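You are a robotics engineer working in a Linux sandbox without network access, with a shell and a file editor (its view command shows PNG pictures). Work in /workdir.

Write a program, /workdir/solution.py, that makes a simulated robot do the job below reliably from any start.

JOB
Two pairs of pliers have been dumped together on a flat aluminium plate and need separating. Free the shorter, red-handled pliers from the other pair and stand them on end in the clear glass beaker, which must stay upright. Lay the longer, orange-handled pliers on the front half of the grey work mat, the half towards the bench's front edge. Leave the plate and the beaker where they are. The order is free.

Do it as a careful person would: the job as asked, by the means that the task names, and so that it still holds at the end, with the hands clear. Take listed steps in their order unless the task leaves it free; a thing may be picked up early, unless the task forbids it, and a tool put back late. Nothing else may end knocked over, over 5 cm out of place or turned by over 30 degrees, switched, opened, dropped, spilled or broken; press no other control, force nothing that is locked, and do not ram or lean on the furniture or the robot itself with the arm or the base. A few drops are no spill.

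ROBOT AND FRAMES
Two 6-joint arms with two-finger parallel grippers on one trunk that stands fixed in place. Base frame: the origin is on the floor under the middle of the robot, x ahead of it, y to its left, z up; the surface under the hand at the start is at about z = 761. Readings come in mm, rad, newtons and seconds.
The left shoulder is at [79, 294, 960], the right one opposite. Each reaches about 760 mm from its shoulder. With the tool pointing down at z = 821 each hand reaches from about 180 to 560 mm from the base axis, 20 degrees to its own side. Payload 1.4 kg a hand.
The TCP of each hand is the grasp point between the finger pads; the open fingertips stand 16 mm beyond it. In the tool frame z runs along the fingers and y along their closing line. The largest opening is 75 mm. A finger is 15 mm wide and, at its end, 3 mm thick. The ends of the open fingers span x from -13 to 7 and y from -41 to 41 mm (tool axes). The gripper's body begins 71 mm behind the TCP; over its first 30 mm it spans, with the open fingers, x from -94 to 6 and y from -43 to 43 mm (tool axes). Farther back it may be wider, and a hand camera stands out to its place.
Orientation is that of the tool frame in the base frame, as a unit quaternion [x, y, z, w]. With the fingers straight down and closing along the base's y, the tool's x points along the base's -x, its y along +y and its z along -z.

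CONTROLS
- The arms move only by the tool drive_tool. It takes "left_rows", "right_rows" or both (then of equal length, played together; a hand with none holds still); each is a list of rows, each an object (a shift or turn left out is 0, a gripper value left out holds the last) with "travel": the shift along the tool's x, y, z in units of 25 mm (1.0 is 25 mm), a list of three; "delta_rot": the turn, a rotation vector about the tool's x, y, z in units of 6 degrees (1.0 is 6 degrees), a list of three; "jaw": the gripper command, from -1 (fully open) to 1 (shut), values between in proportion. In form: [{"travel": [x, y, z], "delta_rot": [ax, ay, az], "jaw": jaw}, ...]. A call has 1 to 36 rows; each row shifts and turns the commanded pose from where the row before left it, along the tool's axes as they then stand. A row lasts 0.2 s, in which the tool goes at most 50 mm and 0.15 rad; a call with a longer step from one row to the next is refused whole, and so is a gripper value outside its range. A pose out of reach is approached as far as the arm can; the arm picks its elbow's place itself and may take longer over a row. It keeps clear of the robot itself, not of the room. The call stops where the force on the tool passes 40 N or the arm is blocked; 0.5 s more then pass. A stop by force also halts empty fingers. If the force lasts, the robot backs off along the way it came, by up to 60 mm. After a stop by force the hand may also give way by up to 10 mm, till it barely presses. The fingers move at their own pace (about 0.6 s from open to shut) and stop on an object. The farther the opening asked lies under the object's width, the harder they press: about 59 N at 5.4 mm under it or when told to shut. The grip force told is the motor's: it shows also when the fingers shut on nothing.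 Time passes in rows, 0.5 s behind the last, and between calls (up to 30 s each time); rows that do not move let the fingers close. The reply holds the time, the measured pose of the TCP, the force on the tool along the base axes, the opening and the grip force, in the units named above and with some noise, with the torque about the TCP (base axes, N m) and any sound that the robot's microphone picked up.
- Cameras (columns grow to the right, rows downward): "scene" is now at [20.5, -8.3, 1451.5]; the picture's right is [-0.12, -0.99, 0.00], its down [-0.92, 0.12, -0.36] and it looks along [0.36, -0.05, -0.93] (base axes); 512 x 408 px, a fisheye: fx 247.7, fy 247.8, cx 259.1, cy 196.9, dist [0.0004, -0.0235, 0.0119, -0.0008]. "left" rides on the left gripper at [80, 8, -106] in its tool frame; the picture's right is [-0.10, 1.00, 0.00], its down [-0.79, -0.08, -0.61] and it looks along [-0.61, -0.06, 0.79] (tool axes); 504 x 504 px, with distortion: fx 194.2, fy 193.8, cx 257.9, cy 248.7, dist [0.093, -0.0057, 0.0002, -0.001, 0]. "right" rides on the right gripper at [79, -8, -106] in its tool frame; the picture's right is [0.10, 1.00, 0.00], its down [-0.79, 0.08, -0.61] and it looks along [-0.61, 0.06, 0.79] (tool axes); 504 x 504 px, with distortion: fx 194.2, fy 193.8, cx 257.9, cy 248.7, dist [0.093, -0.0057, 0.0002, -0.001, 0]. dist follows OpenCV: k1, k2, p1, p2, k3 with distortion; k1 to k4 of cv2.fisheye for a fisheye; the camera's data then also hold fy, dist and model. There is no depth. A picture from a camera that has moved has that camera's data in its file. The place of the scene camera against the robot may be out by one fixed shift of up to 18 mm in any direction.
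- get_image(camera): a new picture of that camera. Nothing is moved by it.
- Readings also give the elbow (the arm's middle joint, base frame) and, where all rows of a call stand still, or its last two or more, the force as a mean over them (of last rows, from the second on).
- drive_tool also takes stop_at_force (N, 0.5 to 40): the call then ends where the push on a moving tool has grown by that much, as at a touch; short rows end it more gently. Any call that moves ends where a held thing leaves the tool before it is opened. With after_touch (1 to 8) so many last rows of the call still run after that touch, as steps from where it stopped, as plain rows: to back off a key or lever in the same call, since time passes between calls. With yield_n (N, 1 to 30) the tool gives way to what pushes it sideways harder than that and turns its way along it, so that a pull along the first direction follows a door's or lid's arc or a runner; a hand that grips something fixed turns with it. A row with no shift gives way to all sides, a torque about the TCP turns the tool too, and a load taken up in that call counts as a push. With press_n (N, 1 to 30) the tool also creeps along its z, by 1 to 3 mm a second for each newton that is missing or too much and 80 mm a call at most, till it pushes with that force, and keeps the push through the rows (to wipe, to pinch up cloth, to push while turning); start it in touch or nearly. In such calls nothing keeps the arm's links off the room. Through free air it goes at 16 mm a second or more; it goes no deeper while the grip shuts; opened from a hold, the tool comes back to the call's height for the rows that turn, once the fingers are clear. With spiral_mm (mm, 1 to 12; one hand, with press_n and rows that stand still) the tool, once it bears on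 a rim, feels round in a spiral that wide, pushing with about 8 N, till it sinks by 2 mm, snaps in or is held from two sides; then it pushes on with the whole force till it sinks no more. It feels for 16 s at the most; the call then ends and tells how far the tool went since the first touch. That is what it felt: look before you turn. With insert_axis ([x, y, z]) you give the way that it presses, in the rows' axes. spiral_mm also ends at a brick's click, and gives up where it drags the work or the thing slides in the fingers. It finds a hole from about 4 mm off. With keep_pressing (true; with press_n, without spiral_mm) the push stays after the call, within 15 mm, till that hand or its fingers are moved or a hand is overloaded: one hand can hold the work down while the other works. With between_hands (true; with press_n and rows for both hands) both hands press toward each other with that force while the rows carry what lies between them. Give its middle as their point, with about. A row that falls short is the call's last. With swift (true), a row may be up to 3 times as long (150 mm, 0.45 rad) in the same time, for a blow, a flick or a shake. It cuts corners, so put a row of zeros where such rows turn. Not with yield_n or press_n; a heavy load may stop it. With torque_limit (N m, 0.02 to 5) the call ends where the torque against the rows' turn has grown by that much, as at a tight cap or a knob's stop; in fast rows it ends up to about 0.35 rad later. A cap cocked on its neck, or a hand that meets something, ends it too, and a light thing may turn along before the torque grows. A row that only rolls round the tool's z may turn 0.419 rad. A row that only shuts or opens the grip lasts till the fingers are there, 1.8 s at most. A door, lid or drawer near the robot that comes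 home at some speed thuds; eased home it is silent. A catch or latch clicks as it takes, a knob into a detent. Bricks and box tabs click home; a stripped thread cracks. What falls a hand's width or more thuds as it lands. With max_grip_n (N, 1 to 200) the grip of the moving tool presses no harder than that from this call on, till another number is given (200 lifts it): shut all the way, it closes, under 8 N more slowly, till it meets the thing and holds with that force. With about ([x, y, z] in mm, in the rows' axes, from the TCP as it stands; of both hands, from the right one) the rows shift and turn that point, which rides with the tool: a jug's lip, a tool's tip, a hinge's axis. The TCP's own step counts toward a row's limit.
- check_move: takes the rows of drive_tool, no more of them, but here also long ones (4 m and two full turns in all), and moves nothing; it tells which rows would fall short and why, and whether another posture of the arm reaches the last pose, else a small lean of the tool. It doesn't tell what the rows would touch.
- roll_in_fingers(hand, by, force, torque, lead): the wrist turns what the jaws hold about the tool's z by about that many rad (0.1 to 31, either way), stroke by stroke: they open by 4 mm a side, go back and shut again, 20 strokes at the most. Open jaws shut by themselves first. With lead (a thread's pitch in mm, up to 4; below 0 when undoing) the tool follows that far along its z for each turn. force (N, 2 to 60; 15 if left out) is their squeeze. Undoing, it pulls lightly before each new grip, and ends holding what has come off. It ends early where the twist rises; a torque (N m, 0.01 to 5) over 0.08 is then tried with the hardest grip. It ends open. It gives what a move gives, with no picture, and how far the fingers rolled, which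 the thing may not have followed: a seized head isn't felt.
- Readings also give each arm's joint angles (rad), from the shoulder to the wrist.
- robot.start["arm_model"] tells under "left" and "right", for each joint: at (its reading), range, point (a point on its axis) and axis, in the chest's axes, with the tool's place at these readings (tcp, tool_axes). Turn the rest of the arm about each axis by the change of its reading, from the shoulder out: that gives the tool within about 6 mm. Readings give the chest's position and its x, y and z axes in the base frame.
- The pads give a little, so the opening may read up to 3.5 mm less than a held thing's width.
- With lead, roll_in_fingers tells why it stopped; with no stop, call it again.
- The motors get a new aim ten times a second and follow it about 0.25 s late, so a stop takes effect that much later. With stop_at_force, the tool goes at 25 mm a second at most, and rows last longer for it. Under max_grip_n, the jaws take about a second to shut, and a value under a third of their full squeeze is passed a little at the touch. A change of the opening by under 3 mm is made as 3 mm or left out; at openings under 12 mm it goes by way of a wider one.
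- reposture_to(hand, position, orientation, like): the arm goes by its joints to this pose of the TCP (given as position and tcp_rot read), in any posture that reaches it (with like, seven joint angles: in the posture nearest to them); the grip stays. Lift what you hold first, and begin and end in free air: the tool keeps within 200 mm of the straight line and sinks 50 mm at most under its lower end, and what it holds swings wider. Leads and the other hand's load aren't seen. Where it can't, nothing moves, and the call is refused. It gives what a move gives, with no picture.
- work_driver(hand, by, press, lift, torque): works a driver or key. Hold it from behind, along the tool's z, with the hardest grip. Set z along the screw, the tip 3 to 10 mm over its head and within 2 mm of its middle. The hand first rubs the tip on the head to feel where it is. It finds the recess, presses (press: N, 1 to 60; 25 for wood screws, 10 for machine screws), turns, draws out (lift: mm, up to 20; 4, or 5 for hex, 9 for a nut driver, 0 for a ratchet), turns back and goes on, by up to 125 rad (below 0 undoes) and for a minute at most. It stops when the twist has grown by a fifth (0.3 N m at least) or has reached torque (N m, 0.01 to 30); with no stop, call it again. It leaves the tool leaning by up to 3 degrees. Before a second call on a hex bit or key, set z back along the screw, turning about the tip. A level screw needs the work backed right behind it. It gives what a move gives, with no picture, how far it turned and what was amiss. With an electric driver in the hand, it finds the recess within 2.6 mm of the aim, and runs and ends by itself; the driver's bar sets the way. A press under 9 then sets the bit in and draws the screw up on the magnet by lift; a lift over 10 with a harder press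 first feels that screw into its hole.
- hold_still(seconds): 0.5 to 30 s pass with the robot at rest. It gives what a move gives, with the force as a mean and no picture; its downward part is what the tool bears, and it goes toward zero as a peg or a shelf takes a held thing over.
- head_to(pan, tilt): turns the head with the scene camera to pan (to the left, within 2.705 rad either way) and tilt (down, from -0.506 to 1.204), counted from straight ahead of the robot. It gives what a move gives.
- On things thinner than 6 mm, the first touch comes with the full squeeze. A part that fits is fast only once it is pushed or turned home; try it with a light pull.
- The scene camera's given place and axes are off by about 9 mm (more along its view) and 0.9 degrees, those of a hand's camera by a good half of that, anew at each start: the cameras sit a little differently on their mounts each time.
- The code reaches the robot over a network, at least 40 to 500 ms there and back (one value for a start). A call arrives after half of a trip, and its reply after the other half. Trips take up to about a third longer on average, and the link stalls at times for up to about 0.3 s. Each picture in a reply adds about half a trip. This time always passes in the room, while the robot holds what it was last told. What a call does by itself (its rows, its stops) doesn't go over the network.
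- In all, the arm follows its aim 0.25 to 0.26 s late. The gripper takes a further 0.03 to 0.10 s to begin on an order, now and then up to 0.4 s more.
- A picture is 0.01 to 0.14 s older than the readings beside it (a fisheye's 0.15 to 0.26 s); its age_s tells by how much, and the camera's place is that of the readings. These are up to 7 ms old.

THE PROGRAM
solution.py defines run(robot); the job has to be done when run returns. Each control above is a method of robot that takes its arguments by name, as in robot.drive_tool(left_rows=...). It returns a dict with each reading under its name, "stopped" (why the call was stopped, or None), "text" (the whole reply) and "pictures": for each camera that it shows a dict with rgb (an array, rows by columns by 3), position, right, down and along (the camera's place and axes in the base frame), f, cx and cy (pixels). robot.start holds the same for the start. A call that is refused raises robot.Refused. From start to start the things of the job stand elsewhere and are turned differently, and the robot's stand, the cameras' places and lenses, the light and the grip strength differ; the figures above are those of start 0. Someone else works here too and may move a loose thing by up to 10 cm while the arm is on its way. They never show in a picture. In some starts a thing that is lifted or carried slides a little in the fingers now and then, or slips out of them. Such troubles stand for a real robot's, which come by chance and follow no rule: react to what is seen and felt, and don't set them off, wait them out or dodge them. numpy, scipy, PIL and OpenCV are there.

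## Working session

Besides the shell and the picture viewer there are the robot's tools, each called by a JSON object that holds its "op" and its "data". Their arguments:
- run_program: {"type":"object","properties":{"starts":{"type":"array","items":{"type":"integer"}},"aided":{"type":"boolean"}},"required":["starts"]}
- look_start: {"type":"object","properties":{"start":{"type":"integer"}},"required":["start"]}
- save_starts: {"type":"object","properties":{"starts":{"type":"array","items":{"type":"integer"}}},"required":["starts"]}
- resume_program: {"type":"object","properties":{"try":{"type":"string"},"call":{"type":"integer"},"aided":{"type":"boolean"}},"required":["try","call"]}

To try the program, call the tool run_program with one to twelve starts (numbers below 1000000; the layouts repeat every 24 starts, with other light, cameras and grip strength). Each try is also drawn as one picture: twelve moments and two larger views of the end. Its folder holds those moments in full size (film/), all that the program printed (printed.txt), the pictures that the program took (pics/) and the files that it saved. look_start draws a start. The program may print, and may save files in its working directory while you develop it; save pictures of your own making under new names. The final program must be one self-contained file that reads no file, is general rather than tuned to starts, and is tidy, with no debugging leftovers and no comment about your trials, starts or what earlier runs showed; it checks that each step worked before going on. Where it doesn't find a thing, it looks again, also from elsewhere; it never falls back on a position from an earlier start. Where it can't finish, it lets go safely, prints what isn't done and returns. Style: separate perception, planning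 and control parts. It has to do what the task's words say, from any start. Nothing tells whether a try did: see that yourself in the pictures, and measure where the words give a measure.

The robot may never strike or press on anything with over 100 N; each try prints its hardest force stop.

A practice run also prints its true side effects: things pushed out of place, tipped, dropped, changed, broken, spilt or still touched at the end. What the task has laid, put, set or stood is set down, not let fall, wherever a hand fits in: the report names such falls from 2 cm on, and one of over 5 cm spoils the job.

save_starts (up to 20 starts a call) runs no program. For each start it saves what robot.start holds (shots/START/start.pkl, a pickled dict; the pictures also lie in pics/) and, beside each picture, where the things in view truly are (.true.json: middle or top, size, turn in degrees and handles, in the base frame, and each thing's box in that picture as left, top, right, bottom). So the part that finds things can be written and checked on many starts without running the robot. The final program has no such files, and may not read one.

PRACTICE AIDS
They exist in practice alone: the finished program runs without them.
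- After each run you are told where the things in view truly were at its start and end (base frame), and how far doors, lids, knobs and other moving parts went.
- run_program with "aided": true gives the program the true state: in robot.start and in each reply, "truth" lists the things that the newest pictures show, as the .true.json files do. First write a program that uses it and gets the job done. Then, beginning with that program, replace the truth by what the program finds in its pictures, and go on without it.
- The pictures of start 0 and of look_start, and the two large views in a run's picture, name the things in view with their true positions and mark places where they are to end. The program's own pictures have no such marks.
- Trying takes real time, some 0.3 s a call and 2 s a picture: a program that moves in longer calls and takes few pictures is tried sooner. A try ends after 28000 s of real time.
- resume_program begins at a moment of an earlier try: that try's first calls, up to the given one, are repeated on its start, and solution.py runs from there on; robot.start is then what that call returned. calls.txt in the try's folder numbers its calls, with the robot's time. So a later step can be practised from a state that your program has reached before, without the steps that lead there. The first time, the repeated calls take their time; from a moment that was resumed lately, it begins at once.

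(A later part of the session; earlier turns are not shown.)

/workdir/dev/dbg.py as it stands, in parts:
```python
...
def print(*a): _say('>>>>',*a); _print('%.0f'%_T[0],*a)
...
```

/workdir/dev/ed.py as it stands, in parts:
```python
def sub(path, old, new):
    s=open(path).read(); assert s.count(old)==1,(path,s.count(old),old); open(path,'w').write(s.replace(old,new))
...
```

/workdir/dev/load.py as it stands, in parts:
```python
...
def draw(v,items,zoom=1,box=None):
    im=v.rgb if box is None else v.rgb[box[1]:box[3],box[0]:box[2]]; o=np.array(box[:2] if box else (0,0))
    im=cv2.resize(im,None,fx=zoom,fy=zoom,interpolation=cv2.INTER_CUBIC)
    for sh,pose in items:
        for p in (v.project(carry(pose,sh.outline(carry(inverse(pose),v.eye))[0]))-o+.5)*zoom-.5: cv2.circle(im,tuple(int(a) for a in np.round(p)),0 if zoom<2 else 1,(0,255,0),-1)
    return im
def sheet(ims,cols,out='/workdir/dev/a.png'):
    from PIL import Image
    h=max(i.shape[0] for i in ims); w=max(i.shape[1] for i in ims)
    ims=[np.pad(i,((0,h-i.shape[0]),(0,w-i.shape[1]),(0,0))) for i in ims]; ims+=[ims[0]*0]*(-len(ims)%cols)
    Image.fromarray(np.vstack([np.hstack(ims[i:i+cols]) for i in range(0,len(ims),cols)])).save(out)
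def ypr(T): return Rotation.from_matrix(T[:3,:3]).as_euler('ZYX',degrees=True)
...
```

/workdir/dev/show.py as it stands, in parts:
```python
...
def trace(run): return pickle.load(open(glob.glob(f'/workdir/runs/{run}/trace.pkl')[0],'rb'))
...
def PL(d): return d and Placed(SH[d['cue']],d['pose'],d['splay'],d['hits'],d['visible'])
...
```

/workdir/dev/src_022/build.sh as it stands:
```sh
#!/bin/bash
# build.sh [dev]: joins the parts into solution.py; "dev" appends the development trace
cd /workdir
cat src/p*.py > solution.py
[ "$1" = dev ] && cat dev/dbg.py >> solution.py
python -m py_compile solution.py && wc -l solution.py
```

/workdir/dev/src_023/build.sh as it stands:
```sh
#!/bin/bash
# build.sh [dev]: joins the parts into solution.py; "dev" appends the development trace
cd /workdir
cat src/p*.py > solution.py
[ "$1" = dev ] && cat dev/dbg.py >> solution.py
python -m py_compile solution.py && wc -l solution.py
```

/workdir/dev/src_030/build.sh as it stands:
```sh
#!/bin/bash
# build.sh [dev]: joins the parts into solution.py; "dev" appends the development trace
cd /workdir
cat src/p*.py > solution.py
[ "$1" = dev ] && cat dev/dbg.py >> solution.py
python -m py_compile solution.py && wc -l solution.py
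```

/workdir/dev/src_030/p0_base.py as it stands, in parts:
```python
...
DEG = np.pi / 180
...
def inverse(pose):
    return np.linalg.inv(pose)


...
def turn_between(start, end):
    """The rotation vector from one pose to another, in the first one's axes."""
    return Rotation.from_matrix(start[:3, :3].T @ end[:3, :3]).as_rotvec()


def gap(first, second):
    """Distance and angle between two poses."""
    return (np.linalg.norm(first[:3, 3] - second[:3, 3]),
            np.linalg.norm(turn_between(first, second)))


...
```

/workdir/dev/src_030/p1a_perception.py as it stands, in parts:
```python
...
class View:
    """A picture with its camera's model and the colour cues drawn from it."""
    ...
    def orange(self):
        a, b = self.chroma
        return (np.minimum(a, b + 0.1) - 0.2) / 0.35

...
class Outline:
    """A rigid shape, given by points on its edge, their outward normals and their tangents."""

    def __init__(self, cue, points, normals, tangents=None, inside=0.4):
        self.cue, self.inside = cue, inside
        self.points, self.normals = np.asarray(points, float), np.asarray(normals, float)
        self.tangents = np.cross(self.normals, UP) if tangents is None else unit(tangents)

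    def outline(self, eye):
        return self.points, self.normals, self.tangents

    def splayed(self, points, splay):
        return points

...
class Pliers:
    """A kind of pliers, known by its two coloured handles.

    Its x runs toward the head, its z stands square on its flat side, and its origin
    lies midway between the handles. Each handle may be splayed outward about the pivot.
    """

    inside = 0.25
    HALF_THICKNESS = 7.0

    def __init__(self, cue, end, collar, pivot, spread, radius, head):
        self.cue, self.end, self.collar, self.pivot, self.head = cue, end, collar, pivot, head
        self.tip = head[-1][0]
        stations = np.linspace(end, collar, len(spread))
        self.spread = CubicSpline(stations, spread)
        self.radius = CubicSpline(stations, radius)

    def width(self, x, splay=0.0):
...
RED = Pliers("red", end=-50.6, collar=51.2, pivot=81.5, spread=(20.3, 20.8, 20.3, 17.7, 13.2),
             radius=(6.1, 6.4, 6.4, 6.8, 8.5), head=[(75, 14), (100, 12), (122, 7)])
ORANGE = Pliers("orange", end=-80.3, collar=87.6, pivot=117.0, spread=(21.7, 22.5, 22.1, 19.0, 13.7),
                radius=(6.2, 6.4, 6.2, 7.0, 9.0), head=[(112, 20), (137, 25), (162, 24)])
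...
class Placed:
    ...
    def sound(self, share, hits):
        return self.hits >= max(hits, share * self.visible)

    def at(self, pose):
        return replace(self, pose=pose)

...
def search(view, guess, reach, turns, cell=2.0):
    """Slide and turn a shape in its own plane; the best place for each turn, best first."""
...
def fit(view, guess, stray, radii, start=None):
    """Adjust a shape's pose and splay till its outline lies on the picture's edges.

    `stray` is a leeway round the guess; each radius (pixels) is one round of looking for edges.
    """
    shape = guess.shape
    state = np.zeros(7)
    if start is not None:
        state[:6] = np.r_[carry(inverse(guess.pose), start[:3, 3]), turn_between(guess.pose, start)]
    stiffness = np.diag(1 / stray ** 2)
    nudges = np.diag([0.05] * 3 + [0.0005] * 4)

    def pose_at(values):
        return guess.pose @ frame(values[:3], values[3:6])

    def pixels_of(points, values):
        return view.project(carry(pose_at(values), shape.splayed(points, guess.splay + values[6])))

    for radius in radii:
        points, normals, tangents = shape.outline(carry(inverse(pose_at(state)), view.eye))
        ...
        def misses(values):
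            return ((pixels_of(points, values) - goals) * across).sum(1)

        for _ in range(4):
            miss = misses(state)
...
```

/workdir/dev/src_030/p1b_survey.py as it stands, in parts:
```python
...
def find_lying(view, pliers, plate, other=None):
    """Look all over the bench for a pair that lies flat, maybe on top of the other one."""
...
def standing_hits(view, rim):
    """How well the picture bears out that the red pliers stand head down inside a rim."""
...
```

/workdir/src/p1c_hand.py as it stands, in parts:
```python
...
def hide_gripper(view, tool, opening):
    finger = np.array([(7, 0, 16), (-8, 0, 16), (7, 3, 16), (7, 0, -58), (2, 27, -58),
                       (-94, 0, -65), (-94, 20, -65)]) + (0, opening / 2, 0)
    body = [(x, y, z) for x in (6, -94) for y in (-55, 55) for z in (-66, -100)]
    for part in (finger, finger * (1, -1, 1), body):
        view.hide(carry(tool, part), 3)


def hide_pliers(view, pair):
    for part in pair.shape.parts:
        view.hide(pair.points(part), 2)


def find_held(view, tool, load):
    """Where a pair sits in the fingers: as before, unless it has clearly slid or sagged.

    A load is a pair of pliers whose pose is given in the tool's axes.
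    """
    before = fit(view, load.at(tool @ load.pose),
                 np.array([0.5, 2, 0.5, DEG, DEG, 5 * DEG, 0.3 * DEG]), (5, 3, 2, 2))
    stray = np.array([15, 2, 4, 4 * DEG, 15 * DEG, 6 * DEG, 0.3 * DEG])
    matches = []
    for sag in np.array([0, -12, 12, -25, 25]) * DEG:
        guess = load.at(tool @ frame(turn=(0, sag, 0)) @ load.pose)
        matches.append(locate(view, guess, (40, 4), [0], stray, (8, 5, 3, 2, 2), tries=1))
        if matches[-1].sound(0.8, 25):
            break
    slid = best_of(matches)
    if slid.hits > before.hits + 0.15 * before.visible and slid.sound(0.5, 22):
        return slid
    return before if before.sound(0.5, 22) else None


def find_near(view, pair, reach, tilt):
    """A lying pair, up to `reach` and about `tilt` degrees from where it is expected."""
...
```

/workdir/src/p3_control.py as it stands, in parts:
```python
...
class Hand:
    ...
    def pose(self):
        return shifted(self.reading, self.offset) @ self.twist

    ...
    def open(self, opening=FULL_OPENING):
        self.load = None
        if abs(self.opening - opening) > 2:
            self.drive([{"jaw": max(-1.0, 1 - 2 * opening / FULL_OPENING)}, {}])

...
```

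```bash
cd /workdir; sed 's/  */ /g' runs/032_start63/trace.txt | awk '$1>=293 && $1<=440' | cut -c1-260 | head -70; echo ......; sed 's/  */ /g' runs/032_start63/trace.txt | awk '$1>=975 && $1<=1082' | grep -v "move to" | cut -c1-230
```

```text
293.2 touch True F 5.6 lowest z 772.5 ypr [ 15.7 -0.4 -16.2] lag [ 0.9 6.8 12. ]
293.2 #40 held 49/50 change [ 0.1 -0.4 -0.3] [ 0.1 0.2 -0.1] grip at [91.9 3. 6.6] splay -0.2
293.2 #40 ground FAILED 14/15
299.3 move to [ 410.6 -102.5 805.9] left [-0.1 0.2 -0.2] 1.0deg lag [-2. -1.7 -6.9]
301.1 move to [ 365.6 -102.5 840.9] left [3.1 1.4 1.4] 0.7deg lag [ 1.1 -0.2 -5.5]
306.1 sweep right [ 260.2 -410.4 1034.9] lag [4. 0.4 0.1] 0.6deg
307.4 #41 SCENE plate [368.5 41.9] rim [ 355.7 -277.9] stands False {'orange': [373, 85, 776, -89, 2, 94], 'red': [329, -135, 769, 12, 0, 94]}
307.4 PICK red ['handles', 'finish'] ('0.92', 'left', 12, 1, 30, 0.0, 75)
324.4 sweep left [ 341. -147. 882.9] lag [ 1.3 -0.9 4.8] 1.4deg
324.4 #42 ground 127/126
324.4 #42 tie d [ 2.6 -2.6 -9.5] offset [-1.3 9.9 -7. ] twist [0.7 1.8 3. ]
324.4 #42 near 90/94 [ 326.7 -134.6 765.1] [13.3 -0.3 -0. ] splay 0.4
324.4 PICK red ['handles', 'finish'] ('0.94', 'left', 12, 1, 25, 0.0, 74)
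327.9 move to [ 334. -132.9 819.3] left [-0.1 -0.1 -1.4] 0.3deg lag [ 1.2 -4.2 5.6]
327.9 #43 tie d [ 2.2 -0.2 1.4] offset [ 0.9 9.7 -5.6] twist [0.7 0.5 3.3]
327.9 #43 near FAILED 7/94 [ 333. -121.7 768.2] [ 6.5 -0.1 -0. ] splay -1.0
327.9 >>>> Setback: the red pliers are not where they were.
331.6 move to [ 337.8 -137.6 875.8] left [-1.5 0.5 -4.4] 0.3deg lag [ 0.3 0.4 -11.9]
343.3 sweep left [ 259.4 409.6 1032.4] lag [ 3.2 -1.2 -2.4] 0.7deg
344.6 #44 SCENE plate [368.5 41.8] rim [ 355.7 -278.1] stands False {'orange': [373, 84, 776, -89, 2, 94], 'red': [288, -150, 769, -15, 12, 94]}
344.6 PICK red ['handles'] ('0.29', 'right', 46, -1, 12, 0.0, 75)
344.6 PICK red ['head'] ('0.50', 'right', 96, -1, -12, -0.1, 59)
353.8 sweep right [ 377.5 -183. 874.7] lag [1.2 0.9 3.3] 0.4deg
353.8 #45 ground 80/91
353.8 #45 tie d [0.8 0.7 0.2] offset [ 0.2 11.4 4.4] twist [-0.9 0.3 -1.1]
353.8 #45 near 56/56 [ 286.3 -150.4 768.3] [-13.6 -0.1 -0.1] splay 12.4
353.8 PICK red ['handles'] ('0.12', 'right', 46, -1, 0, 0.0, 75)
353.8 PICK red ['head'] ('0.50', 'right', 96, -1, -10, -0.0, 60)
357.9 move to [ 374.5 -171.8 821.5] left [1. 0.9 1.1] 0.4deg lag [2.1 1.7 3.8]
357.9 #46 ground 61/73
357.9 #46 tie d [ 0.5 -0.5 -0.4] offset [ 0.7 10.9 4. ] twist [-1. 0.2 -1.2]
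357.9 #46 near 54/57 [ 286.5 -150.8 768.6] [-13.4 -0.4 -0. ] splay 12.4
359.7 move to [ 374.7 -171.8 799.2] left [0.4 0.2 0.1] 0.4deg lag [2.2 2.2 4.2]
359.7 #47 ground 51/64
359.7 #47 tie d [-0.2 0.2 -0.2] offset [ 0.5 11.1 3.8] twist [-1.1 0.3 -1.2]
359.7 #47 near 53/57 [ 286.1 -150.8 769.2] [-13.5 -0.6 -0.1] splay 12.3
361.3 move to [ 374.3 -171.9 789.2] left [-0.3 -0.1 -0.9] 0.4deg lag [1.9 2.2 3.4]
361.3 #48 ground 48/58
361.3 #48 tie d [-0.7 -0.9 0.7] offset [-0.2 10.2 4.5] twist [-1. 0.3 -1.3]
361.3 #48 near 53/57 [ 285.6 -151.5 769.9] [-13.5 -0.5 -0.2] splay 12.3
362.9 move to [ 373.8 -172.7 785.7] left [ 0.2 -0. 0.5] 0.5deg lag [2.2 2.3 4.2]
367.9 touch True F 6.6 tips z 764.3 lag [2.6 2.4 9.3]
369.7 shut 24.3 fingers 4 [ 4.3 0.5 -2.4]
375.4 move to [ 374. -172.7 786.2] left [-1.5 -1.6 -3. ] 0.8deg lag [-1.9 0.7 -2.8]
375.4 move to [ 373.3 -172.8 789.3] left [-0.9 -1.5 -6.1] 1.0deg lag [-1.9 0.7 -2.8]
376.6 move to [ 374.9 -171.3 799.2] left [ 0.1 0.8 -1.9] 0.2deg lag [-1.8 1.5 -4.7]
378.0 move to [ 375.7 -171.1 822.5] left [-0.8 -0.7 -0.6] 0.4deg lag [-2.7 0.8 -5.4]
379.8 move to [ 377.6 -171.7 878.5] left [ 0.9 -0.2 -1.8] 0.3deg lag [-1.8 0.7 -7.2]
383.8 sweep right [ 259.9 -412.3 1032.7] lag [ 3.7 -1.5 -2.1] 0.5deg
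385.1 #49 SCENE plate [368.5 41.9] rim [ 355.6 -277.9] stands False {'orange': [373, 84, 776, -89, 2, 94], 'red': [285, -149, 769, -13, 0, 94]}
385.1 PICK red ['handles', 'finish'] ('0.38', 'right', 4, 1, 20, 0.0, 74)
400.6 sweep right [ 287.1 -160. 876. ] lag [0.9 1.3 0.3] 0.3deg
400.6 #50 ground 76/78
400.6 #50 tie d [ 0.1 -0.7 -2.3] offset [ 0.3 10.7 2.1] twist [ 1. -0.7 -1. ]
400.6 #50 near 94/94 [ 283.8 -149.7 766.8] [-12.4 -0.2 0. ] splay 0.3
400.6 PICK red ['handles', 'finish'] ('0.40', 'right', -22, 1, 12, 0.0, 74)
403.3 !! drive_tool None | ["right hand out of reach, approached as far as the arm can: row 5 (row 5: the arm would meet the robot's body; short by 8.0 mm and 0.017 rad)"]
403.3 >>>> Setback: the right arm was stopped: out of reach.
405.9 move to [ 286.8 -149.6 878.5] left [ 0.4 -0.4 -0.3] 0.4deg lag [-4. -1.1 -7. ]
417.3 sweep right [ 256.1 -409.6 1028.9] lag [-0.1 1.2 -5.9] 1.3deg
419.6 #51 SCENE plate [368.5 42. ] rim [ 355.7 -278. ] stands False {'orange': [373, 84, 776, -89, 2, 94], 'red': [285, -149, 769, -13, 0, 94]}
419.6 PICK red ['handles', 'finish'] ('0.39', 'right', 4, 1, 20, 0.0, 74)
433.7 sweep right [ 286. -160.8 878. ] lag [-0.1 -0.3 -0. ] 0.5deg
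433.7 #52 ground 76/78
433.7 #52 tie d [-0.1 -0.1 -0.4] offset [ 0.2 10.6 1.7] twist [ 1.1 -0.8 -1. ]
433.7 #52 near 94/94 [ 284. -149.6 766.8] [-12.5 -0.2 -0. ] splay 0.2
433.7 PICK red ['handles', 'finish'] ('0.40', 'right', -22, 1, 12, 0.0, 74)
436.5 !! drive_tool None | ["right hand out of reach, approached as far as the arm can: row 5 (row 5: the arm would meet the robot's body; short by 7.0 mm and 0.0 rad)"]
436.5 >>>> Setback: the right arm was stopped: out of reach.
438.1 move to [ 285.7 -150.2 879.7] left [-5.3 -0.7 -5.7] 1.0deg lag [-5.3 -0.7 -5.7]
......
978.5 !! drive_tool stopped in row 5 (left hand): the held thing left the tool; the commanded pose is now the measured one | []
978.5 >>>> Setback: the orange pliers have slipped out of the fingers.
985.6 sweep left [ 258.7 411.1 1033.2] lag [ 2.5 0.3 -1.6] 0.7deg
986.8 #88 SCENE plate [368.4 42.1] rim [ 355.6 -277.8] stands False {'orange': [369, 93, 776, -89, 0, 94], 'red': [285, -149, 769, -13, 0, 94]}
986.8 PICK orange ['handles', 'finish'] ('0.72', 'left', 30, -1, 0, 0.0, 74)
999.3 sweep left [369.5 55.9 888.4] lag [0.5 3.5 2.6] 0.2deg
999.3 #89 tie d [ 0.5 -0.5 -0.6] offset [ 0.9 12.4 -1.2] twist [-0.5 -0.3 2.8]
999.3 #89 near 91/94 [367. 91.5 776.6] [-88.6 0.1 0.1] splay -0.1
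999.3 PICK orange ['handles', 'finish'] ('0.72', 'left', 30, -1, 0, 0.0, 74)
1003.8 #90 tie d [-0. 0.9 0.9] offset [ 0.9 13.3 -0.3] twist [-0.8 -0.2 2.9]
1003.8 #90 near 88/90 [366.6 91.5 776.8] [-88.9 -0. 0. ] splay -0.1
1005.5 #91 tie d [ 0.1 -0.4 0.2] offset [ 1. 13. -0.1] twist [-0.7 -0.1 2.9]
1005.5 #91 near 82/85 [366.7 91.8 777.1] [-88.8 -0.2 0.1] splay -0.0
1007.1 #92 tie d [-0.4 -0.2 0.2] offset [ 0.7 12.8 0.1] twist [-0.6 -0.1 3. ]
1007.1 #92 near 81/85 [366.7 91.3 776.6] [-88.7 -0.4 0.2] splay 0.1
1017.5 touch True F 4.1 tips z 771.0 lag [ 1.5 -0.9 11.7]
1019.0 shut 54.8 fingers 5 [ 1.6 2.4 -9.9]
1023.2 #93 held 63/74 change [-0.2 -0.6 -0. ] [-0.2 1.1 -0. ] grip at [26.8 0.8 10.8] splay 0.0
1023.2 #93 ground 77/81
1023.2 #93 tie d [-2.9 -7. 2.5] offset [-2.3 5.7 2.7] twist [-1.4 1.7 2.1]
1023.2 LAY 0.72 (array([515.5, 65.8, 775.7]), array([-87., 0., 15.]))
1027.6 !! drive_tool stopped in row 6 (left hand): the held thing left the tool; the commanded pose is now the measured one | []
1027.6 >>>> Setback: the orange pliers have slipped out of the fingers.
1036.8 sweep left [ 258.7 410.2 1037.5] lag [ 2.5 -0.6 2.7] 0.9deg
1038.1 #94 SCENE plate [369.6 41.7] rim [ 356.7 -278.2] stands False {'orange': [466, 109, 770, -89, 0, 94], 'red': [286, -150, 769, -13, 0, 94]}
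1038.1 PICK orange ['handles', 'finish'] ('0.72', 'left', 30, -1, 0, 0.0, 74)
1054.8 sweep left [465.8 69.7 885.9] lag [0.8 0.4 6.4] 1.4deg
1054.8 #95 tie d [0.3 0.5 0.9] offset [ 1.2 13. -0.3] twist [-0.5 -0.4 2.7]
1054.8 #95 near FAILED 53/94 [463.8 108.7 768.8] [-89.8 0.3 0.3] splay -0.1
1054.8 >>>> Setback: the orange pliers are not where they were.
1064.9 sweep left [ 258.1 409.3 1037.5] lag [ 1.9 -1.5 2.7] 0.6deg
1066.2 #96 SCENE plate [369.7 41.6] rim [ 357. -278.7] stands False {'orange': [466, 109, 770, -89, 0, 94], 'red': [286, -150, 769, -13, 0, 94]}
1066.2 PICK orange ['handles', 'finish'] ('0.72', 'left', 30, -1, 0, 0.0, 74)
1079.4 sweep left [467.5 71.4 885.8] lag [2.4 2.2 6.3] 1.2deg
1079.4 #97 tie d [0.5 0.3 0.9] offset [ 1.4 12.8 -0.3] twist [-0.5 -0.4 2.7]
1079.4 #97 near FAILED 50/94 [463.8 108.6 769. ] [-89.8 0.2 0.2] splay -0.1
1079.4 >>>> Setback: the orange pliers are not where they were.
```

```bash
cd /workdir/dev; cat > slips2.py <<'E'
import glob,re
from collections import defaultdict
S=defaultdict(list)
for f in sorted(glob.glob('/workdir/runs/0[123][0-9]_start*/trace.txt')):
    L=open(f).read().split('\n'); name=f.split('/')[-2]
    if int(name[:3])<17: continue
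    cue=None
    for i,l in enumerate(L):
        if 'PICK' in l: cue=l.split()[2]
        m=re.search(r'^\s*([\d.]+)\s+shut ([\d.]+)',l)
        if not m: continue
        t=float(m[1]); w=float(m[2]); out=None; sag=None
        for k in L[i+1:]:
            if 'held' in k and '#' in k and sag is None:
                g=re.findall(r'\[([^\]]*)\]',k); sag=(round(float(g[1].split()[1])),'F' if 'FAILED' in k else '', round(float(g[2].split()[0])))
            if 'slipped' in k: out='slip%.1f'%(float(k.split()[0])-t); break
            if 'touch' in k and 'lowest' in k: out='ok'; break
            if 'SCENE' in k: out='none'; break
        if out!='none' and w<45: S[cue,'narrow'].append((name,w,out,sag))
        elif out!='none': S[cue,'wide'].append((name,w,out,sag))
for k,v in S.items():
    print(k,len(v),sum(1 for x in v if x[2] and x[2].startswith('slip')))
    if k[1]=='narrow':
        for x in v: print('   ',x)
E
python slips2.py; python show2.py 3 1 0,0,504,504 032_63:95,97,12 ; cat show2.py | head -30
```

```text
('red', 'narrow') 26 12
    ('017_start11', 13.3, 'ok', (-8, 'F', 14))
    ('017_start11', 13.2, 'slip4.4', None)
    ('017_start17', 13.4, 'ok', (1, 'F', 16))
    ('017_start6', 13.6, 'slip2.3', None)
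    ('017_start6', 14.3, 'slip4.2', None)
    ('017_start6', 13.3, 'slip2.1', None)
    ('017_start6', 13.6, 'ok', (-3, '', 21))
    ('018_start11', 25.2, 'ok', (-23, 'F', 101))
    ('018_start17', 24.9, 'slip3.8', None)
    ('018_start6', 24.1, 'slip3.8', None)
    ('018_start6', 25.2, 'slip10.2', (1, '', 93))
    ('019_start19', 24.5, 'ok', (-4, '', 97))
    ('020_start11', 25.2, 'ok', (0, '', 94))
    ('020_start15', 24.6, 'ok', (0, '', 93))
    ('020_start15', 24.4, 'ok', (-5, 'F', 114))
    ('021_start31', 25.2, 'ok', (1, '', 96))
    ('023_start32', 25.4, 'ok', (1, '', 95))
    ('023_start32', 24.1, 'ok', (0, '', 98))
    ('031_start55', 24.6, 'slip4.2', None)
    ('031_start55', 24.3, 'slip4.2', None)
    ('031_start55', 24.6, 'ok', (-4, '', 95))
    ('032_start63', 25.4, 'slip4.4', None)
    ('032_start63', 24.3, 'slip4.2', None)
    ('032_start63', 24.0, 'slip4.1', None)
    ('032_start63', 26.2, 'ok', (-4, '', 92))
    ('032_start69', 25.4, 'ok', (-3, '', 94))
('red', 'wide') 96 27
('orange', 'wide') 90 13
# show2.py cols zoom box run:n,n run:n,n ...
from show import *
a=sys.argv; box=tuple(map(int,a[3].split(','))) if a[3]!='-' else None; ims=[]
for x in a[4:]:
    r,ns=x.split(':'); L=trace(r.replace('_','_start'))['log']
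    ims+=[overlay(L,int(n),float(a[2]),box) for n in ns.split(',')]
sheet(ims,int(a[1]))
```

View /workdir/dev/a.png

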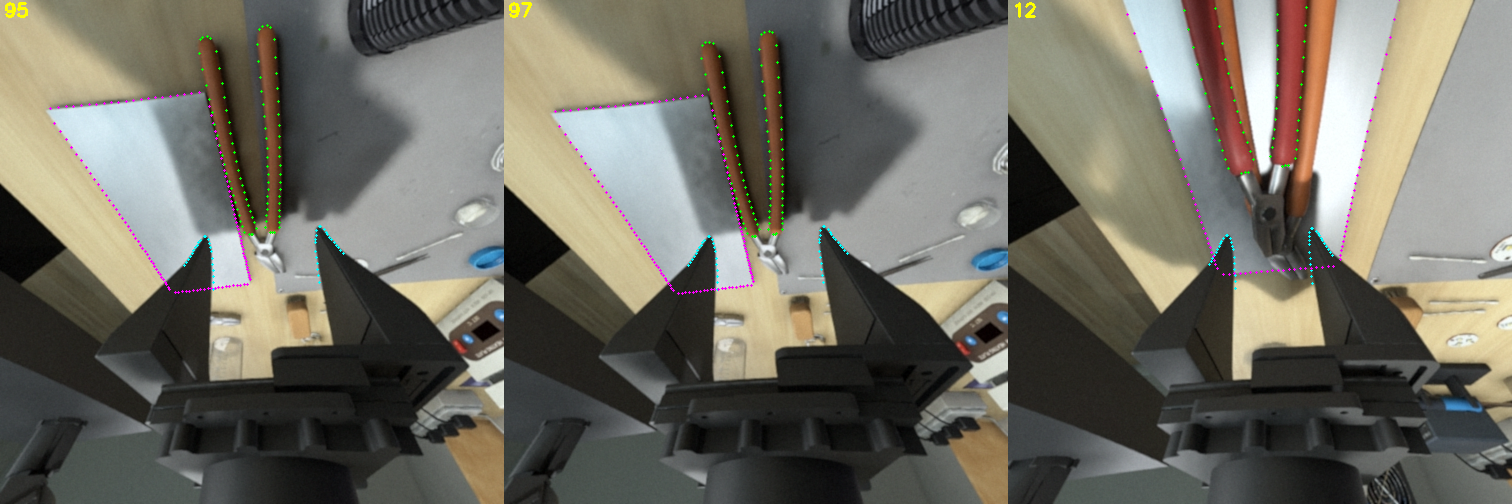

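```bash
cd /workdir/dev; cat show.py | head -50; cat > t70.py <<'E'
from show import *
L=trace('032_start63')['log']
e=[e for e in L if e['kind']=='near' and e['n']==95][0]
v=View(e['pic']); v.pose=e['pose']
a,b=v.chroma
for x in range(195,290,3): print(x,v.rgb[120,x],'a %.2f b %.2f cue %.2f'%(a[120,x],b[120,x],v.orange[120,x]))
im=np.hstack([v.rgb[0:290,150:340],np.repeat((np.clip(v.orange[0:290,150:340]/2,0,1)*255).astype(np.uint8)[...,None],3,2)])
cv2.imwrite('a.png',cv2.resize(im[...,::-1],None,fx=3,fy=3,interpolation=cv2.INTER_NEAREST))
E
python t70.py
```

```text
# show.py RUN n1,n2,.. [cols] [zoom] [box]
from load import *
import sys
def trace(run): return pickle.load(open(glob.glob(f'/workdir/runs/{run}/trace.pkl')[0],'rb'))
SH={'red':RED,'orange':ORANGE,'line':RIM,'grey':PLATE}
def PL(d): return d and Placed(SH[d['cue']],d['pose'],d['splay'],d['hits'],d['visible'])
def overlay(L,n,zoom=1,box=None):
    E=[e for e in L if e['n']==n and 'pic' in e]; v=View(E[0]['pic']); o=np.array(box[:2] if box else (0,0))
    im=v.rgb if box is None else v.rgb[box[1]:box[3],box[0]:box[2]]; im=cv2.resize(im,None,fx=zoom,fy=zoom,interpolation=cv2.INTER_CUBIC if zoom>1 else cv2.INTER_AREA)
    for e in E:
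        v.pose=e['pose']; it=[]
        if 'm' in e and (e['kind']!='standing' or e['m']['hits']>30): it=[(PL(e['m']),(255,0,255) if e['kind']=='plate' else (0,255,0))]
        if e['kind']=='look': it=[(Placed(Outline.fingertips(e['opening']),e['tool']),(0,255,255))]
        if e['kind']=='ground': it=[(Placed(Outline('grey',e['pts'],e['pts']),np.eye(4)),(255,0,255))]
        if e['kind']=='scene' and e['scene']:
            s=e['scene']; it=[(p,(0,255,0)) for p in[Placed(MAT,s['mat']),Placed(PLATE,s['plate']),Placed(RIM,s['rim'])]+[PL(p) for p in s['lying']] if p.pose is not None]
        for m,col in it:
            for p in (v.project(carry(m.pose,m.shape.splayed(m.shape.outline(carry(inverse(m.pose),v.eye))[0],m.splay)))-o+.5)*zoom-.5: cv2.circle(im,tuple(int(a) for a in np.round(p)),1 if zoom>=.8 and not v.fisheye else 0,col,-1)
    cv2.putText(im,str(n),(4,16),0,.6,(255,255,0),2); return im
if __name__=='__main__':
    a=sys.argv; L=trace(a[1])['log']; box=tuple(map(int,a[5].split(','))) if len(a)>5 else None
    sheet([overlay(L,int(n),float(a[4]) if len(a)>4 else 1,box) for n in a[2].split(',')],int(a[3]) if len(a)>3 else 4)
195 [107 112 113] a 0.05 b 0.21 cue -0.42
198 [101 107 107] a 0.05 b 0.21 cue -0.43
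201 [ 99 106 105] a 0.04 b 0.22 cue -0.46
204 [ 99 104 104] a 0.05 b 0.22 cue -0.41
207 [ 96 101  99] a 0.06 b 0.23 cue -0.41
210 [87 87 85] a 0.10 b 0.24 cue -0.27
213 [69 43 27] a 0.50 b 0.55 cue 0.85
216 [131  84  59] a 0.52 b 0.53 cue 0.92
219 [116  72  49] a 0.55 b 0.56 cue 0.99
222 [99 59 38] a 0.57 b 0.60 cue 1.07
225 [73 39 21] a 0.64 b 0.74 cue 1.27
228 [51 27 14] a 0.64 b 0.70 cue 1.27
231 [27 20 10] a 0.35 b 0.64 cue 0.43
234 [43 35 23] a 0.29 b 0.54 cue 0.26
237 [59 49 36] a 0.25 b 0.49 cue 0.15
240 [64 56 39] a 0.23 b 0.52 cue 0.08
243 [72 64 45] a 0.21 b 0.51 cue 0.04
246 [75 66 48] a 0.22 b 0.49 cue 0.07
249 [82 72 54] a 0.22 b 0.47 cue 0.06
252 [81 72 52] a 0.21 b 0.50 cue 0.02
255 [78 69 57] a 0.21 b 0.38 cue 0.03
258 [73 70 69] a 0.15 b 0.23 cue -0.15
261 [61 61 61] a 0.11 b 0.22 cue -0.27
264 [80 61 52] a 0.35 b 0.35 cue 0.43
267 [133  86  60] a 0.51 b 0.53 cue 0.89
270 [122  76  51] a 0.54 b 0.56 cue 0.97
273 [108  67  42] a 0.55 b 0.61 cue 0.99
276 [83 47 25] a 0.61 b 0.73 cue 1.16
279 [56 34 24] a 0.53 b 0.50 cue 0.94
282 [22 18 16] a 0.25 b 0.30 cue 0.14
285 [29 29 27] a 0.11 b 0.26 cue -0.24
288 [39 37 37] a 0.14 b 0.23 cue -0.18
```

View /workdir/dev/a.png

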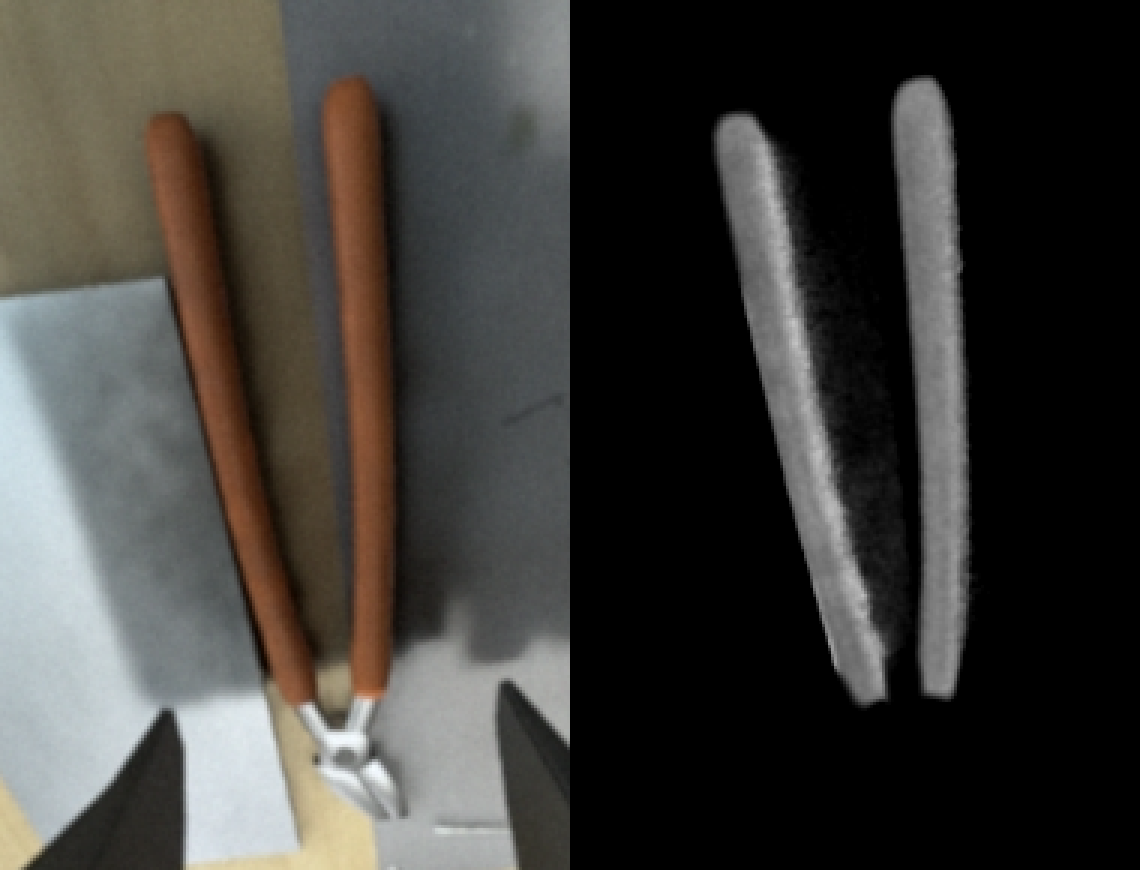

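```bash
cd /workdir; python - <<'E'
exec(open('dev/ed.py').read())
p='src/p1a_perception.py'
sub(p,'''    """A rigid shape, given by points on its edge, their outward normals and their tangents."""

''','''    """A rigid shape, given by points on its edge, their outward normals and their tangents."""

    bleed = 0.01

''')
sub(p,'''    inside = 0.25
    HALF''','''    inside = 0.25
    bleed = 0.5  # about how many pixels the handles' colour may spread into a dark surround
    HALF''')
sub(p,'''    state = np.zeros(7)
''','''    state = np.zeros(8)  # shift, turn, splay and bleed
''')
sub(p,'''    stiffness = np.diag(1 / stray ** 2)
    nudges = np.diag([0.05] * 3 + [0.0005] * 4)
''','''    stiffness = np.diag(1 / np.r_[stray, shape.bleed] ** 2)
    nudges = np.diag([0.05] * 3 + [0.0005] * 5)
''')
sub(p,'''* across).sum(1)

        for _''','''* across).sum(1) + values[7]

        for _''')
E
src/build.sh; cat dev/load.py; cd dev; cat > t71.py <<'E'
from show import *
import multiprocessing as mp
def one(f):
    L=pickle.load(open(f,'rb'))['log']; out=[]
    for e in L:
        if e['kind'] not in('near','held'): continue
        lk=[k for k in L if k['kind']=='look' and k['n']==e['n']][0]
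        v=View(e['pic']); v.pose=lk['pose']; hide_gripper(v,lk['tool'],lk['opening']); v.pose=e['pose']
        if e['kind']=='near':
            g=PL(e['pair']); flat=abs(g.pose[2,2]-1)<1e-9 and abs(g.pose[2,3]-round(g.pose[2,3]*2)/2)<1e-6
            if e['reach']==8: continue
            tilt=1 if flat else 10 if e['reach']==40 else 5
        r=[]
        for b in (0.01,0.5):
            Pliers.bleed=b
            m=find_near(v,g,e['reach'],tilt) if e['kind']=='near' else find_held(v,e['tool'],PL(e['load']))
            r.append(m and (m.hits,m.visible,m.pose))
        out.append((f.split('/')[-2],e['n'],e['kind'],e['m']['cue'],r))
    return out
if __name__=='__main__':
    fs=sorted(glob.glob('/workdir/runs/03[012]_*/trace.pkl')+glob.glob('/workdir/runs/022_*/trace.pkl'))
    R=sum(mp.Pool().map(one,fs,1),[]); pickle.dump(R,open('t71.pkl','wb'))
    for kind in('near','held'):
      for cue in('red','orange'):
        X=[x for x in R if x[2]==kind and x[3]==cue]
        both=[x[4] for x in X if all(x[4])]
        print(kind,cue,len(X),'failed old',sum(x[4][0] is None for x in X),'new',sum(x[4][1] is None for x in X))
        for i in(0,1): print('  share pct',np.percentile([r[i][0]/r[i][1] for r in both],[1,5,20,50]).round(2))
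        d=np.array([np.r_[(inverse(r[0][2])@r[1][2])[:3,3],np.degrees(turn_between(r[0][2],r[1][2]))] for r in both])
        print('  mean',d.mean(0).round(2),'sd',d.std(0).round(2),'max',np.abs(d).max(0).round(1))
        print('  differ',[(x[0][:3]+x[0][9:],x[1],[r and r[:2] for r in x[4]]) for x in X if (x[4][0] is None)!=(x[4][1] is None)][:12])
E
nproc; time python t71.py
```

```text
1709 solution.py
import pickle,glob,numpy as np
np.set_printoptions(precision=1,suppress=True,linewidth=200)
exec(''.join(open(f).read() for f in sorted(glob.glob('/workdir/src/p*.py'))))
def truth(r):
    t=r['truth']; return {x['name']:x for x in (t['things'] if isinstance(t,dict) else t)}
def toolpose(r,h): return frame(r[h+'_position'],Rotation.from_quat(r[h+'_tcp_rot']).as_matrix())
def logs(pat): 
    for f in sorted(glob.glob(f'/workdir/runs/{pat}/log.pkl')): yield f.split('/')[-2],pickle.load(open(f,'rb'))
def draw(v,items,zoom=1,box=None):
    im=v.rgb if box is None else v.rgb[box[1]:box[3],box[0]:box[2]]; o=np.array(box[:2] if box else (0,0))
    im=cv2.resize(im,None,fx=zoom,fy=zoom,interpolation=cv2.INTER_CUBIC)
    for sh,pose in items:
        for p in (v.project(carry(pose,sh.outline(carry(inverse(pose),v.eye))[0]))-o+.5)*zoom-.5: cv2.circle(im,tuple(int(a) for a in np.round(p)),0 if zoom<2 else 1,(0,255,0),-1)
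    return im
def sheet(ims,cols,out='/workdir/dev/a.png'):
    from PIL import Image
    h=max(i.shape[0] for i in ims); w=max(i.shape[1] for i in ims)
    ims=[np.pad(i,((0,h-i.shape[0]),(0,w-i.shape[1]),(0,0))) for i in ims]; ims+=[ims[0]*0]*(-len(ims)%cols)
    Image.fromarray(np.vstack([np.hstack(ims[i:i+cols]) for i in range(0,len(ims),cols)])).save(out)
def ypr(T): return Rotation.from_matrix(T[:3,:3]).as_euler('ZYX',degrees=True)
from common import things
def beaker_xy(s):
    T={t['name']:t for t in things(s%24)}
    return np.array(T['beaker']['top'][:2]) if 'beaker' in T else np.array(T['lab beaker']['centre'][:2]) if 'lab beaker' in T else np.array([np.nan]*2)
def plate_c(s): return np.array([t for t in things(s%24) if t['name'].startswith('alum')][0]['centre'])
def num(n): return int(n.split('start')[1])
def parked(lg):
    r=lg['log'][0][1]; return r['pictures']['scene'] if 'pictures' in r else r['pic']
2
near red 237 failed old 1 new 1
  share pct [0.8 0.9 1.  1. ]
  share pct [0.8 0.9 1.  1. ]
  mean [ 0.1 -0.   0.6 -0.  -0.1  0. ] sd [0.2 0.2 1.  1.1 0.3 0.1] max [ 1.7  1.9  4.3 13.6  1.8  0.5]
  differ []
near orange 227 failed old 29 new 6
  share pct [0.8 0.8 0.9 0.9]
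  share pct [0.8 0.8 0.9 0.9]
  mean [ 0.   0.  -0.1  0.  -0.  -0. ] sd [0.2 0.1 0.6 0.3 0.1 0.1] max [0.9 0.3 3.4 3.6 0.5 0.2]
  differ [('03263', 95, [None, (85, 94)]), ('03263', 97, [None, (85, 94)]), ('03263', 99, [None, (87, 94)]), ('03263', 101, [None, (85, 94)]), ('03263', 103, [None, (85, 94)]), ('03263', 105, [None, (84, 94)]), ('03263', 107, [None, (86, 94)]), ('03263', 109, [None, (86, 94)]), ('03263', 111, [None, (83, 94)]), ('03263', 113, [None, (85, 94)]), ('03263', 115, [None, (87, 94)]), ('03263', 117, [None, (88, 94)])]
held red 226 failed old 0 new 0
  share pct [0.7 0.7 0.8 0.9]
  share pct [0.7 0.8 0.8 0.9]
  mean [-0.  -0.   0.2 -0.   0.1  0. ] sd [0.5 0.3 1.4 0.9 0.8 0.1] max [ 4.2  3.5 10.5  9.2  4.9  1.1]
  differ []
held orange 218 failed old 24 new 19
  share pct [0.5 0.6 0.7 0.8]
  share pct [0.5 0.6 0.8 0.8]
  mean [ 0.1  0.   0.2 -0.   0.2  0. ] sd [1.1 0.2 3.  0.5 2.2 0.2] max [11.   1.3 25.4  3.8 17.2  1.3]
  differ [('02237', 8, [None, (38, 74)]), ('02245', 8, [None, (42, 76)]), ('03154', 8, [(40, 78), None]), ('03261', 8, [None, (43, 77)]), ('03264', 8, [None, (34, 59)]), ('03269', 14, [None, (30, 60)]), ('03270', 8, [None, (41, 73)])]
real	2m32.867s
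user	3m51.554s
sys	0m3.491s
```

```bash
cd /workdir/dev; cat > t72.py <<'E'
from show import *
np.set_printoptions(precision=2)
R=pickle.load(open('t71.pkl','rb'))
for n in (4,5,6,7):
    X=[x for x in R if x[1]==n and x[2]=='near' and x[3]=='red' and all(x[4]) and x[0][:3]!='030']
    for i in (0,1):
        a=np.array([np.r_[x[4][i][2][2,3],ypr(x[4][i][2])] for x in X]); print(n,len(X),'old new'.split()[i],a.mean(0),a.std(0), a.min(0)[[0,3]],a.max(0)[[0,3]])
for kind,cue in(('held','red'),('held','orange'),('near','red')):
  for x in R:
    if x[2]==kind and x[3]==cue and all(x[4]):
        d,a=gap(x[4][0][2],x[4][1][2])
        if d>4 or a>4*DEG: print(x[:4],x[4][0][:2],x[4][1][:2],round(d,1),round(a/DEG,1))
E
python t72.py
```

```text
4 36 old [787.06 -91.56  -1.83   6.04] [1.4  0.48 0.63 1.27] [784.46   3.37] [789.32   9.08]
4 36 new [788.42 -91.56  -2.08   6.01] [0.9  0.48 0.6  1.19] [786.77   3.35] [790.52   9.34]
5 36 old [789.34 -91.62  -2.52   7.59] [0.85 0.45 0.73 1.02] [787.63   5.66] [791.53   9.73]
5 36 new [790.03 -91.63  -2.7    7.64] [0.63 0.45 0.69 1.11] [788.42   5.59] [790.99   9.94]
6 36 old [790.   -91.75  -3.4    7.83] [0.72 0.45 0.82 0.96] [788.17   5.3 ] [791.89   9.61]
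6 36 new [790.55 -91.77  -3.57   7.8 ] [0.55 0.44 0.77 0.97] [789.26   5.23] [791.59   9.6 ]
7 36 old [789.72 -91.87  -3.86   8.61] [0.85 0.51 0.92 1.36] [786.65   6.92] [791.02  12.26]
7 36 new [790.2  -91.9   -3.99   8.57] [0.84 0.51 0.98 1.4 ] [787.53   6.87] [791.46  12.33]
('022_start36', 10, 'held', 'red') (61, 66) (51, 65) 4.0 4.5
('022_start44', 9, 'held', 'red') (52, 63) (60, 65) 5.7 9.8
('031_start52', 8, 'held', 'red') (64, 69) (55, 68) 4.1 6.3
('031_start55', 23, 'held', 'red') (57, 60) (53, 56) 10.1 5.0
('031_start55', 24, 'held', 'red') (63, 64) (57, 60) 7.3 4.1
('031_start55', 26, 'held', 'red') (67, 67) (62, 64) 5.7 3.3
('031_start59', 11, 'held', 'red') (44, 65) (58, 65) 3.4 5.9
('032_start60', 9, 'held', 'red') (47, 65) (58, 66) 4.4 3.6
('032_start69', 14, 'held', 'red') (61, 63) (55, 59) 5.5 3.2
('032_start69', 15, 'held', 'red') (57, 67) (58, 62) 11.1 3.8
('032_start69', 16, 'held', 'red') (71, 71) (63, 67) 5.3 3.9
('022_start37', 29, 'held', 'orange') (53, 77) (44, 55) 16.2 13.4
('022_start46', 23, 'held', 'orange') (52, 74) (67, 76) 7.9 5.7
('022_start47', 8, 'held', 'orange') (43, 75) (43, 76) 11.4 6.6
('031_start51', 26, 'held', 'orange') (68, 71) (53, 64) 5.5 5.8
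('031_start54', 23, 'held', 'orange') (39, 74) (35, 44) 25.5 17.2
('031_start55', 46, 'held', 'orange') (56, 62) (66, 68) 4.2 4.3
('032_start60', 25, 'held', 'orange') (51, 72) (62, 73) 6.9 4.6
('032_start61', 21, 'held', 'orange') (34, 54) (43, 51) 5.5 2.4
('032_start61', 22, 'held', 'orange') (42, 49) (35, 54) 5.7 1.0
('032_start66', 21, 'held', 'orange') (52, 63) (51, 72) 10.9 8.1
('032_start67', 31, 'held', 'orange') (49, 71) (34, 44) 23.7 16.7
('031_start55', 9, 'near', 'red') (78, 78) (77, 78) 2.1 13.7
('032_start63', 10, 'near', 'red') (68, 69) (68, 69) 0.8 5.4
('032_start63', 32, 'near', 'red') (66, 68) (66, 69) 5.0 0.9
```

```bash
cd /workdir/dev; cat > t73.py <<'E'
from show import *
ims=[]
for run,n in (('022_start37',29),('031_start54',23),('032_start67',31),('032_start61',21)):
    L=trace(run)['log']; e=[e for e in L if e['kind']=='held' and e['n']==n][0]
    lk=[k for k in L if k['kind']=='look' and k['n']==e['n']][0]
    v=View(e['pic']); v.pose=lk['pose']; hide_gripper(v,lk['tool'],lk['opening']); v.pose=e['pose']; load=PL(e['load'])
    for b in (0.01,0.5):
        Pliers.bleed=b
        before = fit(v, load.at(e['tool'] @ load.pose), np.array([0.5, 2, 0.5, DEG, DEG, 5 * DEG, 0.3 * DEG]), (5, 3, 2, 2))
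        m=find_held(v,e['tool'],load); print(run,n,b,before.hits,before.visible,m.hits,m.visible,(inverse(m.pose)@e['tool'])[:3,3],(inverse(before.pose)@e['tool'])[:3,3])
        ims.append(draw(v,[(m.shape,m.pose)],1,(130,100,400,440)))
sheet(ims[::2]+ims[1::2],4)
E
python t73.py
```

```text
022_start37 29 0.01 41 55 53 77 [32.   0.8 20.5] [30.   0.2 11.3]
022_start37 29 0.5 44 55 44 55 [30.   0.1 11.2] [30.   0.1 11.2]
031_start54 23 0.01 32 44 39 74 [54.  -0.1 21.9] [50.5 -0.2 12.1]
031_start54 23 0.5 35 44 35 44 [50.5 -0.2 12. ] [50.5 -0.2 12. ]
032_start67 31 0.01 34 44 49 71 [50.3 -0.9 19.5] [48.1 -0.4 10.3]
032_start67 31 0.5 34 44 34 44 [48.1 -0.3 10.2] [48.1 -0.3 10.2]
032_start61 21 0.01 34 54 34 54 [30.6 -0.4 12.7] [30.6 -0.4 12.7]
032_start61 21 0.5 34 54 43 51 [36.5 -0.1 10.2] [30.6 -0.3 12.7]
```

View /workdir/dev/a.png

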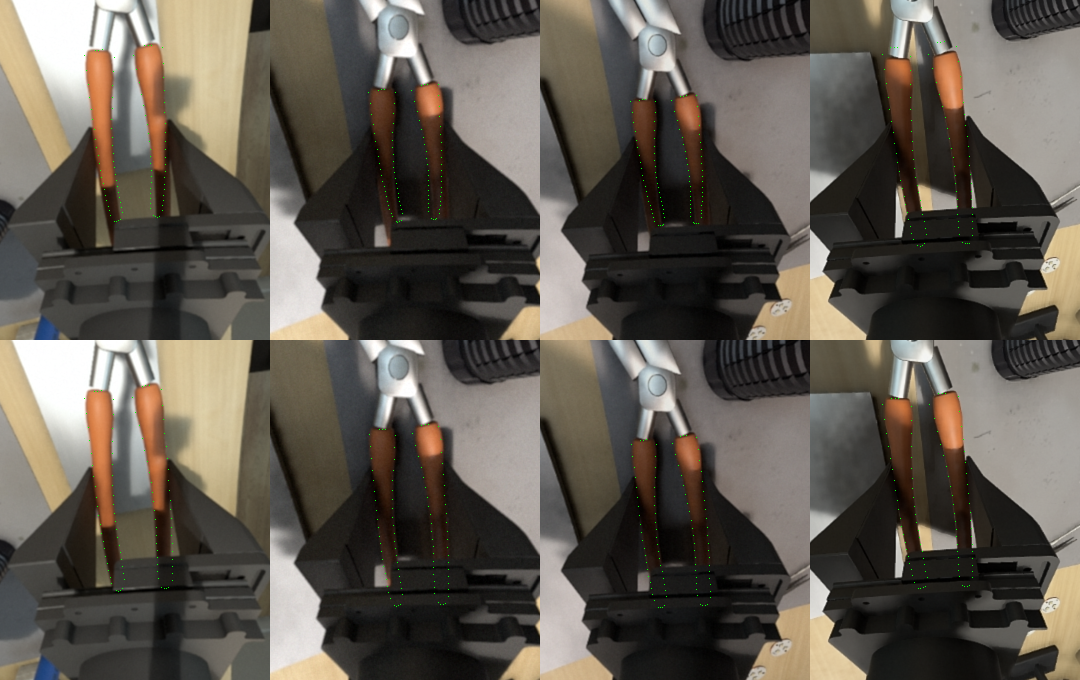

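```bash
cd /workdir; python - <<'E'
exec(open('dev/ed.py').read())
sub('src/p1c_hand.py','''    if slid.hits > before.hits + 0.15 * before.visible and slid.sound(0.5, 22):
        return slid
''','''    if slid.sound(max(0.5, before.hits / max(before.visible, 1)), max(22, before.hits + 0.15 * before.visible)):
        return slid
''')
E
cd dev; cat > t74.py <<'E'
from show import *
import multiprocessing as mp
def one(f):
    L=pickle.load(open(f,'rb'))['log']; out=[]; name=f.split('/')[-2]
    for n in sorted({e['n'] for e in L if e['kind']=='held'}):
        H=[e for e in L if e['kind']=='held' and e['n']==n]
        if len(H)<2: continue
        e=H[1]; lk=[k for k in L if k['kind']=='look' and k['n']==n][0]
        v=View(e['pic']); v.pose=lk['pose']; hide_gripper(v,lk['tool'],lk['opening']); v.pose=e['pose']; r=[]
        for b in (0.01,0.5):
            Pliers.bleed=b; v.open[:]=1; hide_gripper(v,lk['tool'],lk['opening'])
            red=find_held(v,e['tool'],PL(H[0]['load'])) or PL(H[0]['load']).at(e['tool']@H[0]['load']['pose']); hide_pliers(v,red)
            m=find_held(v,e['tool'],PL(e['load'])); r.append(m and (m.hits,m.visible))
        out.append(('along',name,n,r))
    S=[e for e in L if e['kind']=='scene' and e['scene'] and e['scene']['rim'] is not None]
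    for e in S[:3]:
        v=View(e['pic']); v.pose=e['pose']; s=e['scene']; r=[]
        for b in (0.01,0.5):
            Pliers.bleed=b
            o=find_lying(v,ORANGE,s['plate']); red=find_lying(v,RED,s['plate'],o)
            r.append((standing_hits(v,s['rim']),o,red))
        out.append(('scene',name,e['n'],s['stands'],[(a,b and (b.hits,b.pose),c and (c.hits,c.pose)) for a,b,c in r]))
    return out
if __name__=='__main__':
    fs=sorted(glob.glob('/workdir/runs/03[12]_*/trace.pkl')+glob.glob('/workdir/runs/020_start15/trace.pkl'))
    R=sum(mp.Pool().map(one,fs,1),[]); pickle.dump(R,open('t74.pkl','wb'))
    print([x for x in R if x[0]=='along' and any(x[3])], sum(x[0]=='along' for x in R))
    X=[x for x in R if x[0]=='scene']
    for i in (0,1):
        print('stands',sorted(x[4][i][0] for x in X if x[3])[:8],'not',sorted(x[4][i][0] for x in X if not x[3])[-4:],'red lying when stands',[x[4][i][2][0] for x in X if x[3] and x[4][i][2]])
        print('orange hits',sorted((x[4][i][1] or (0,))[0] for x in X)[:10],'red',sorted((x[4][i][2] or (0,))[0] for x in X if not x[3])[:8])
    for k in (1,2): print([(x[1:3],np.round(gap(x[4][0][k][1],x[4][1][k][1]),1)) for x in X if x[4][0][k] and x[4][1][k] and (gap(x[4][0][k][1],x[4][1][k][1])[0]>2.5 or gap(x[4][0][k][1],x[4][1][k][1])[1]>.1)])
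E
time python t74.py
```

```text
[('along', '020_start15', 18, [(22, 27), (23, 27)])] 26
stands [38, 38, 43, 43, 48, 52, 61, 61] not [0, 0, 0, 0] red lying when stands [66, 65, 62, 61, 58, 58, 60, 59, 60, 60]
orange hits [64, 68, 69, 70, 70, 71, 72, 74, 75, 76] red [91, 92, 93, 94, 94, 94, 94, 94]
stands [38, 38, 50, 59, 59, 60, 64, 65] not [0, 0, 0, 0] red lying when stands [64, 65, 62, 61, 56, 57, 58, 58, 58, 56, 60, 60]
orange hits [71, 71, 79, 79, 79, 80, 80, 80, 80, 80] red [91, 92, 94, 94, 94, 94, 94, 94]
[(('032_start63', 8), array([4.3, 3.1]))]
[(('032_start63', 8), array([2.6, 0. ]))]
real	3m57.831s
user	6m8.480s
sys	0m3.198s
```

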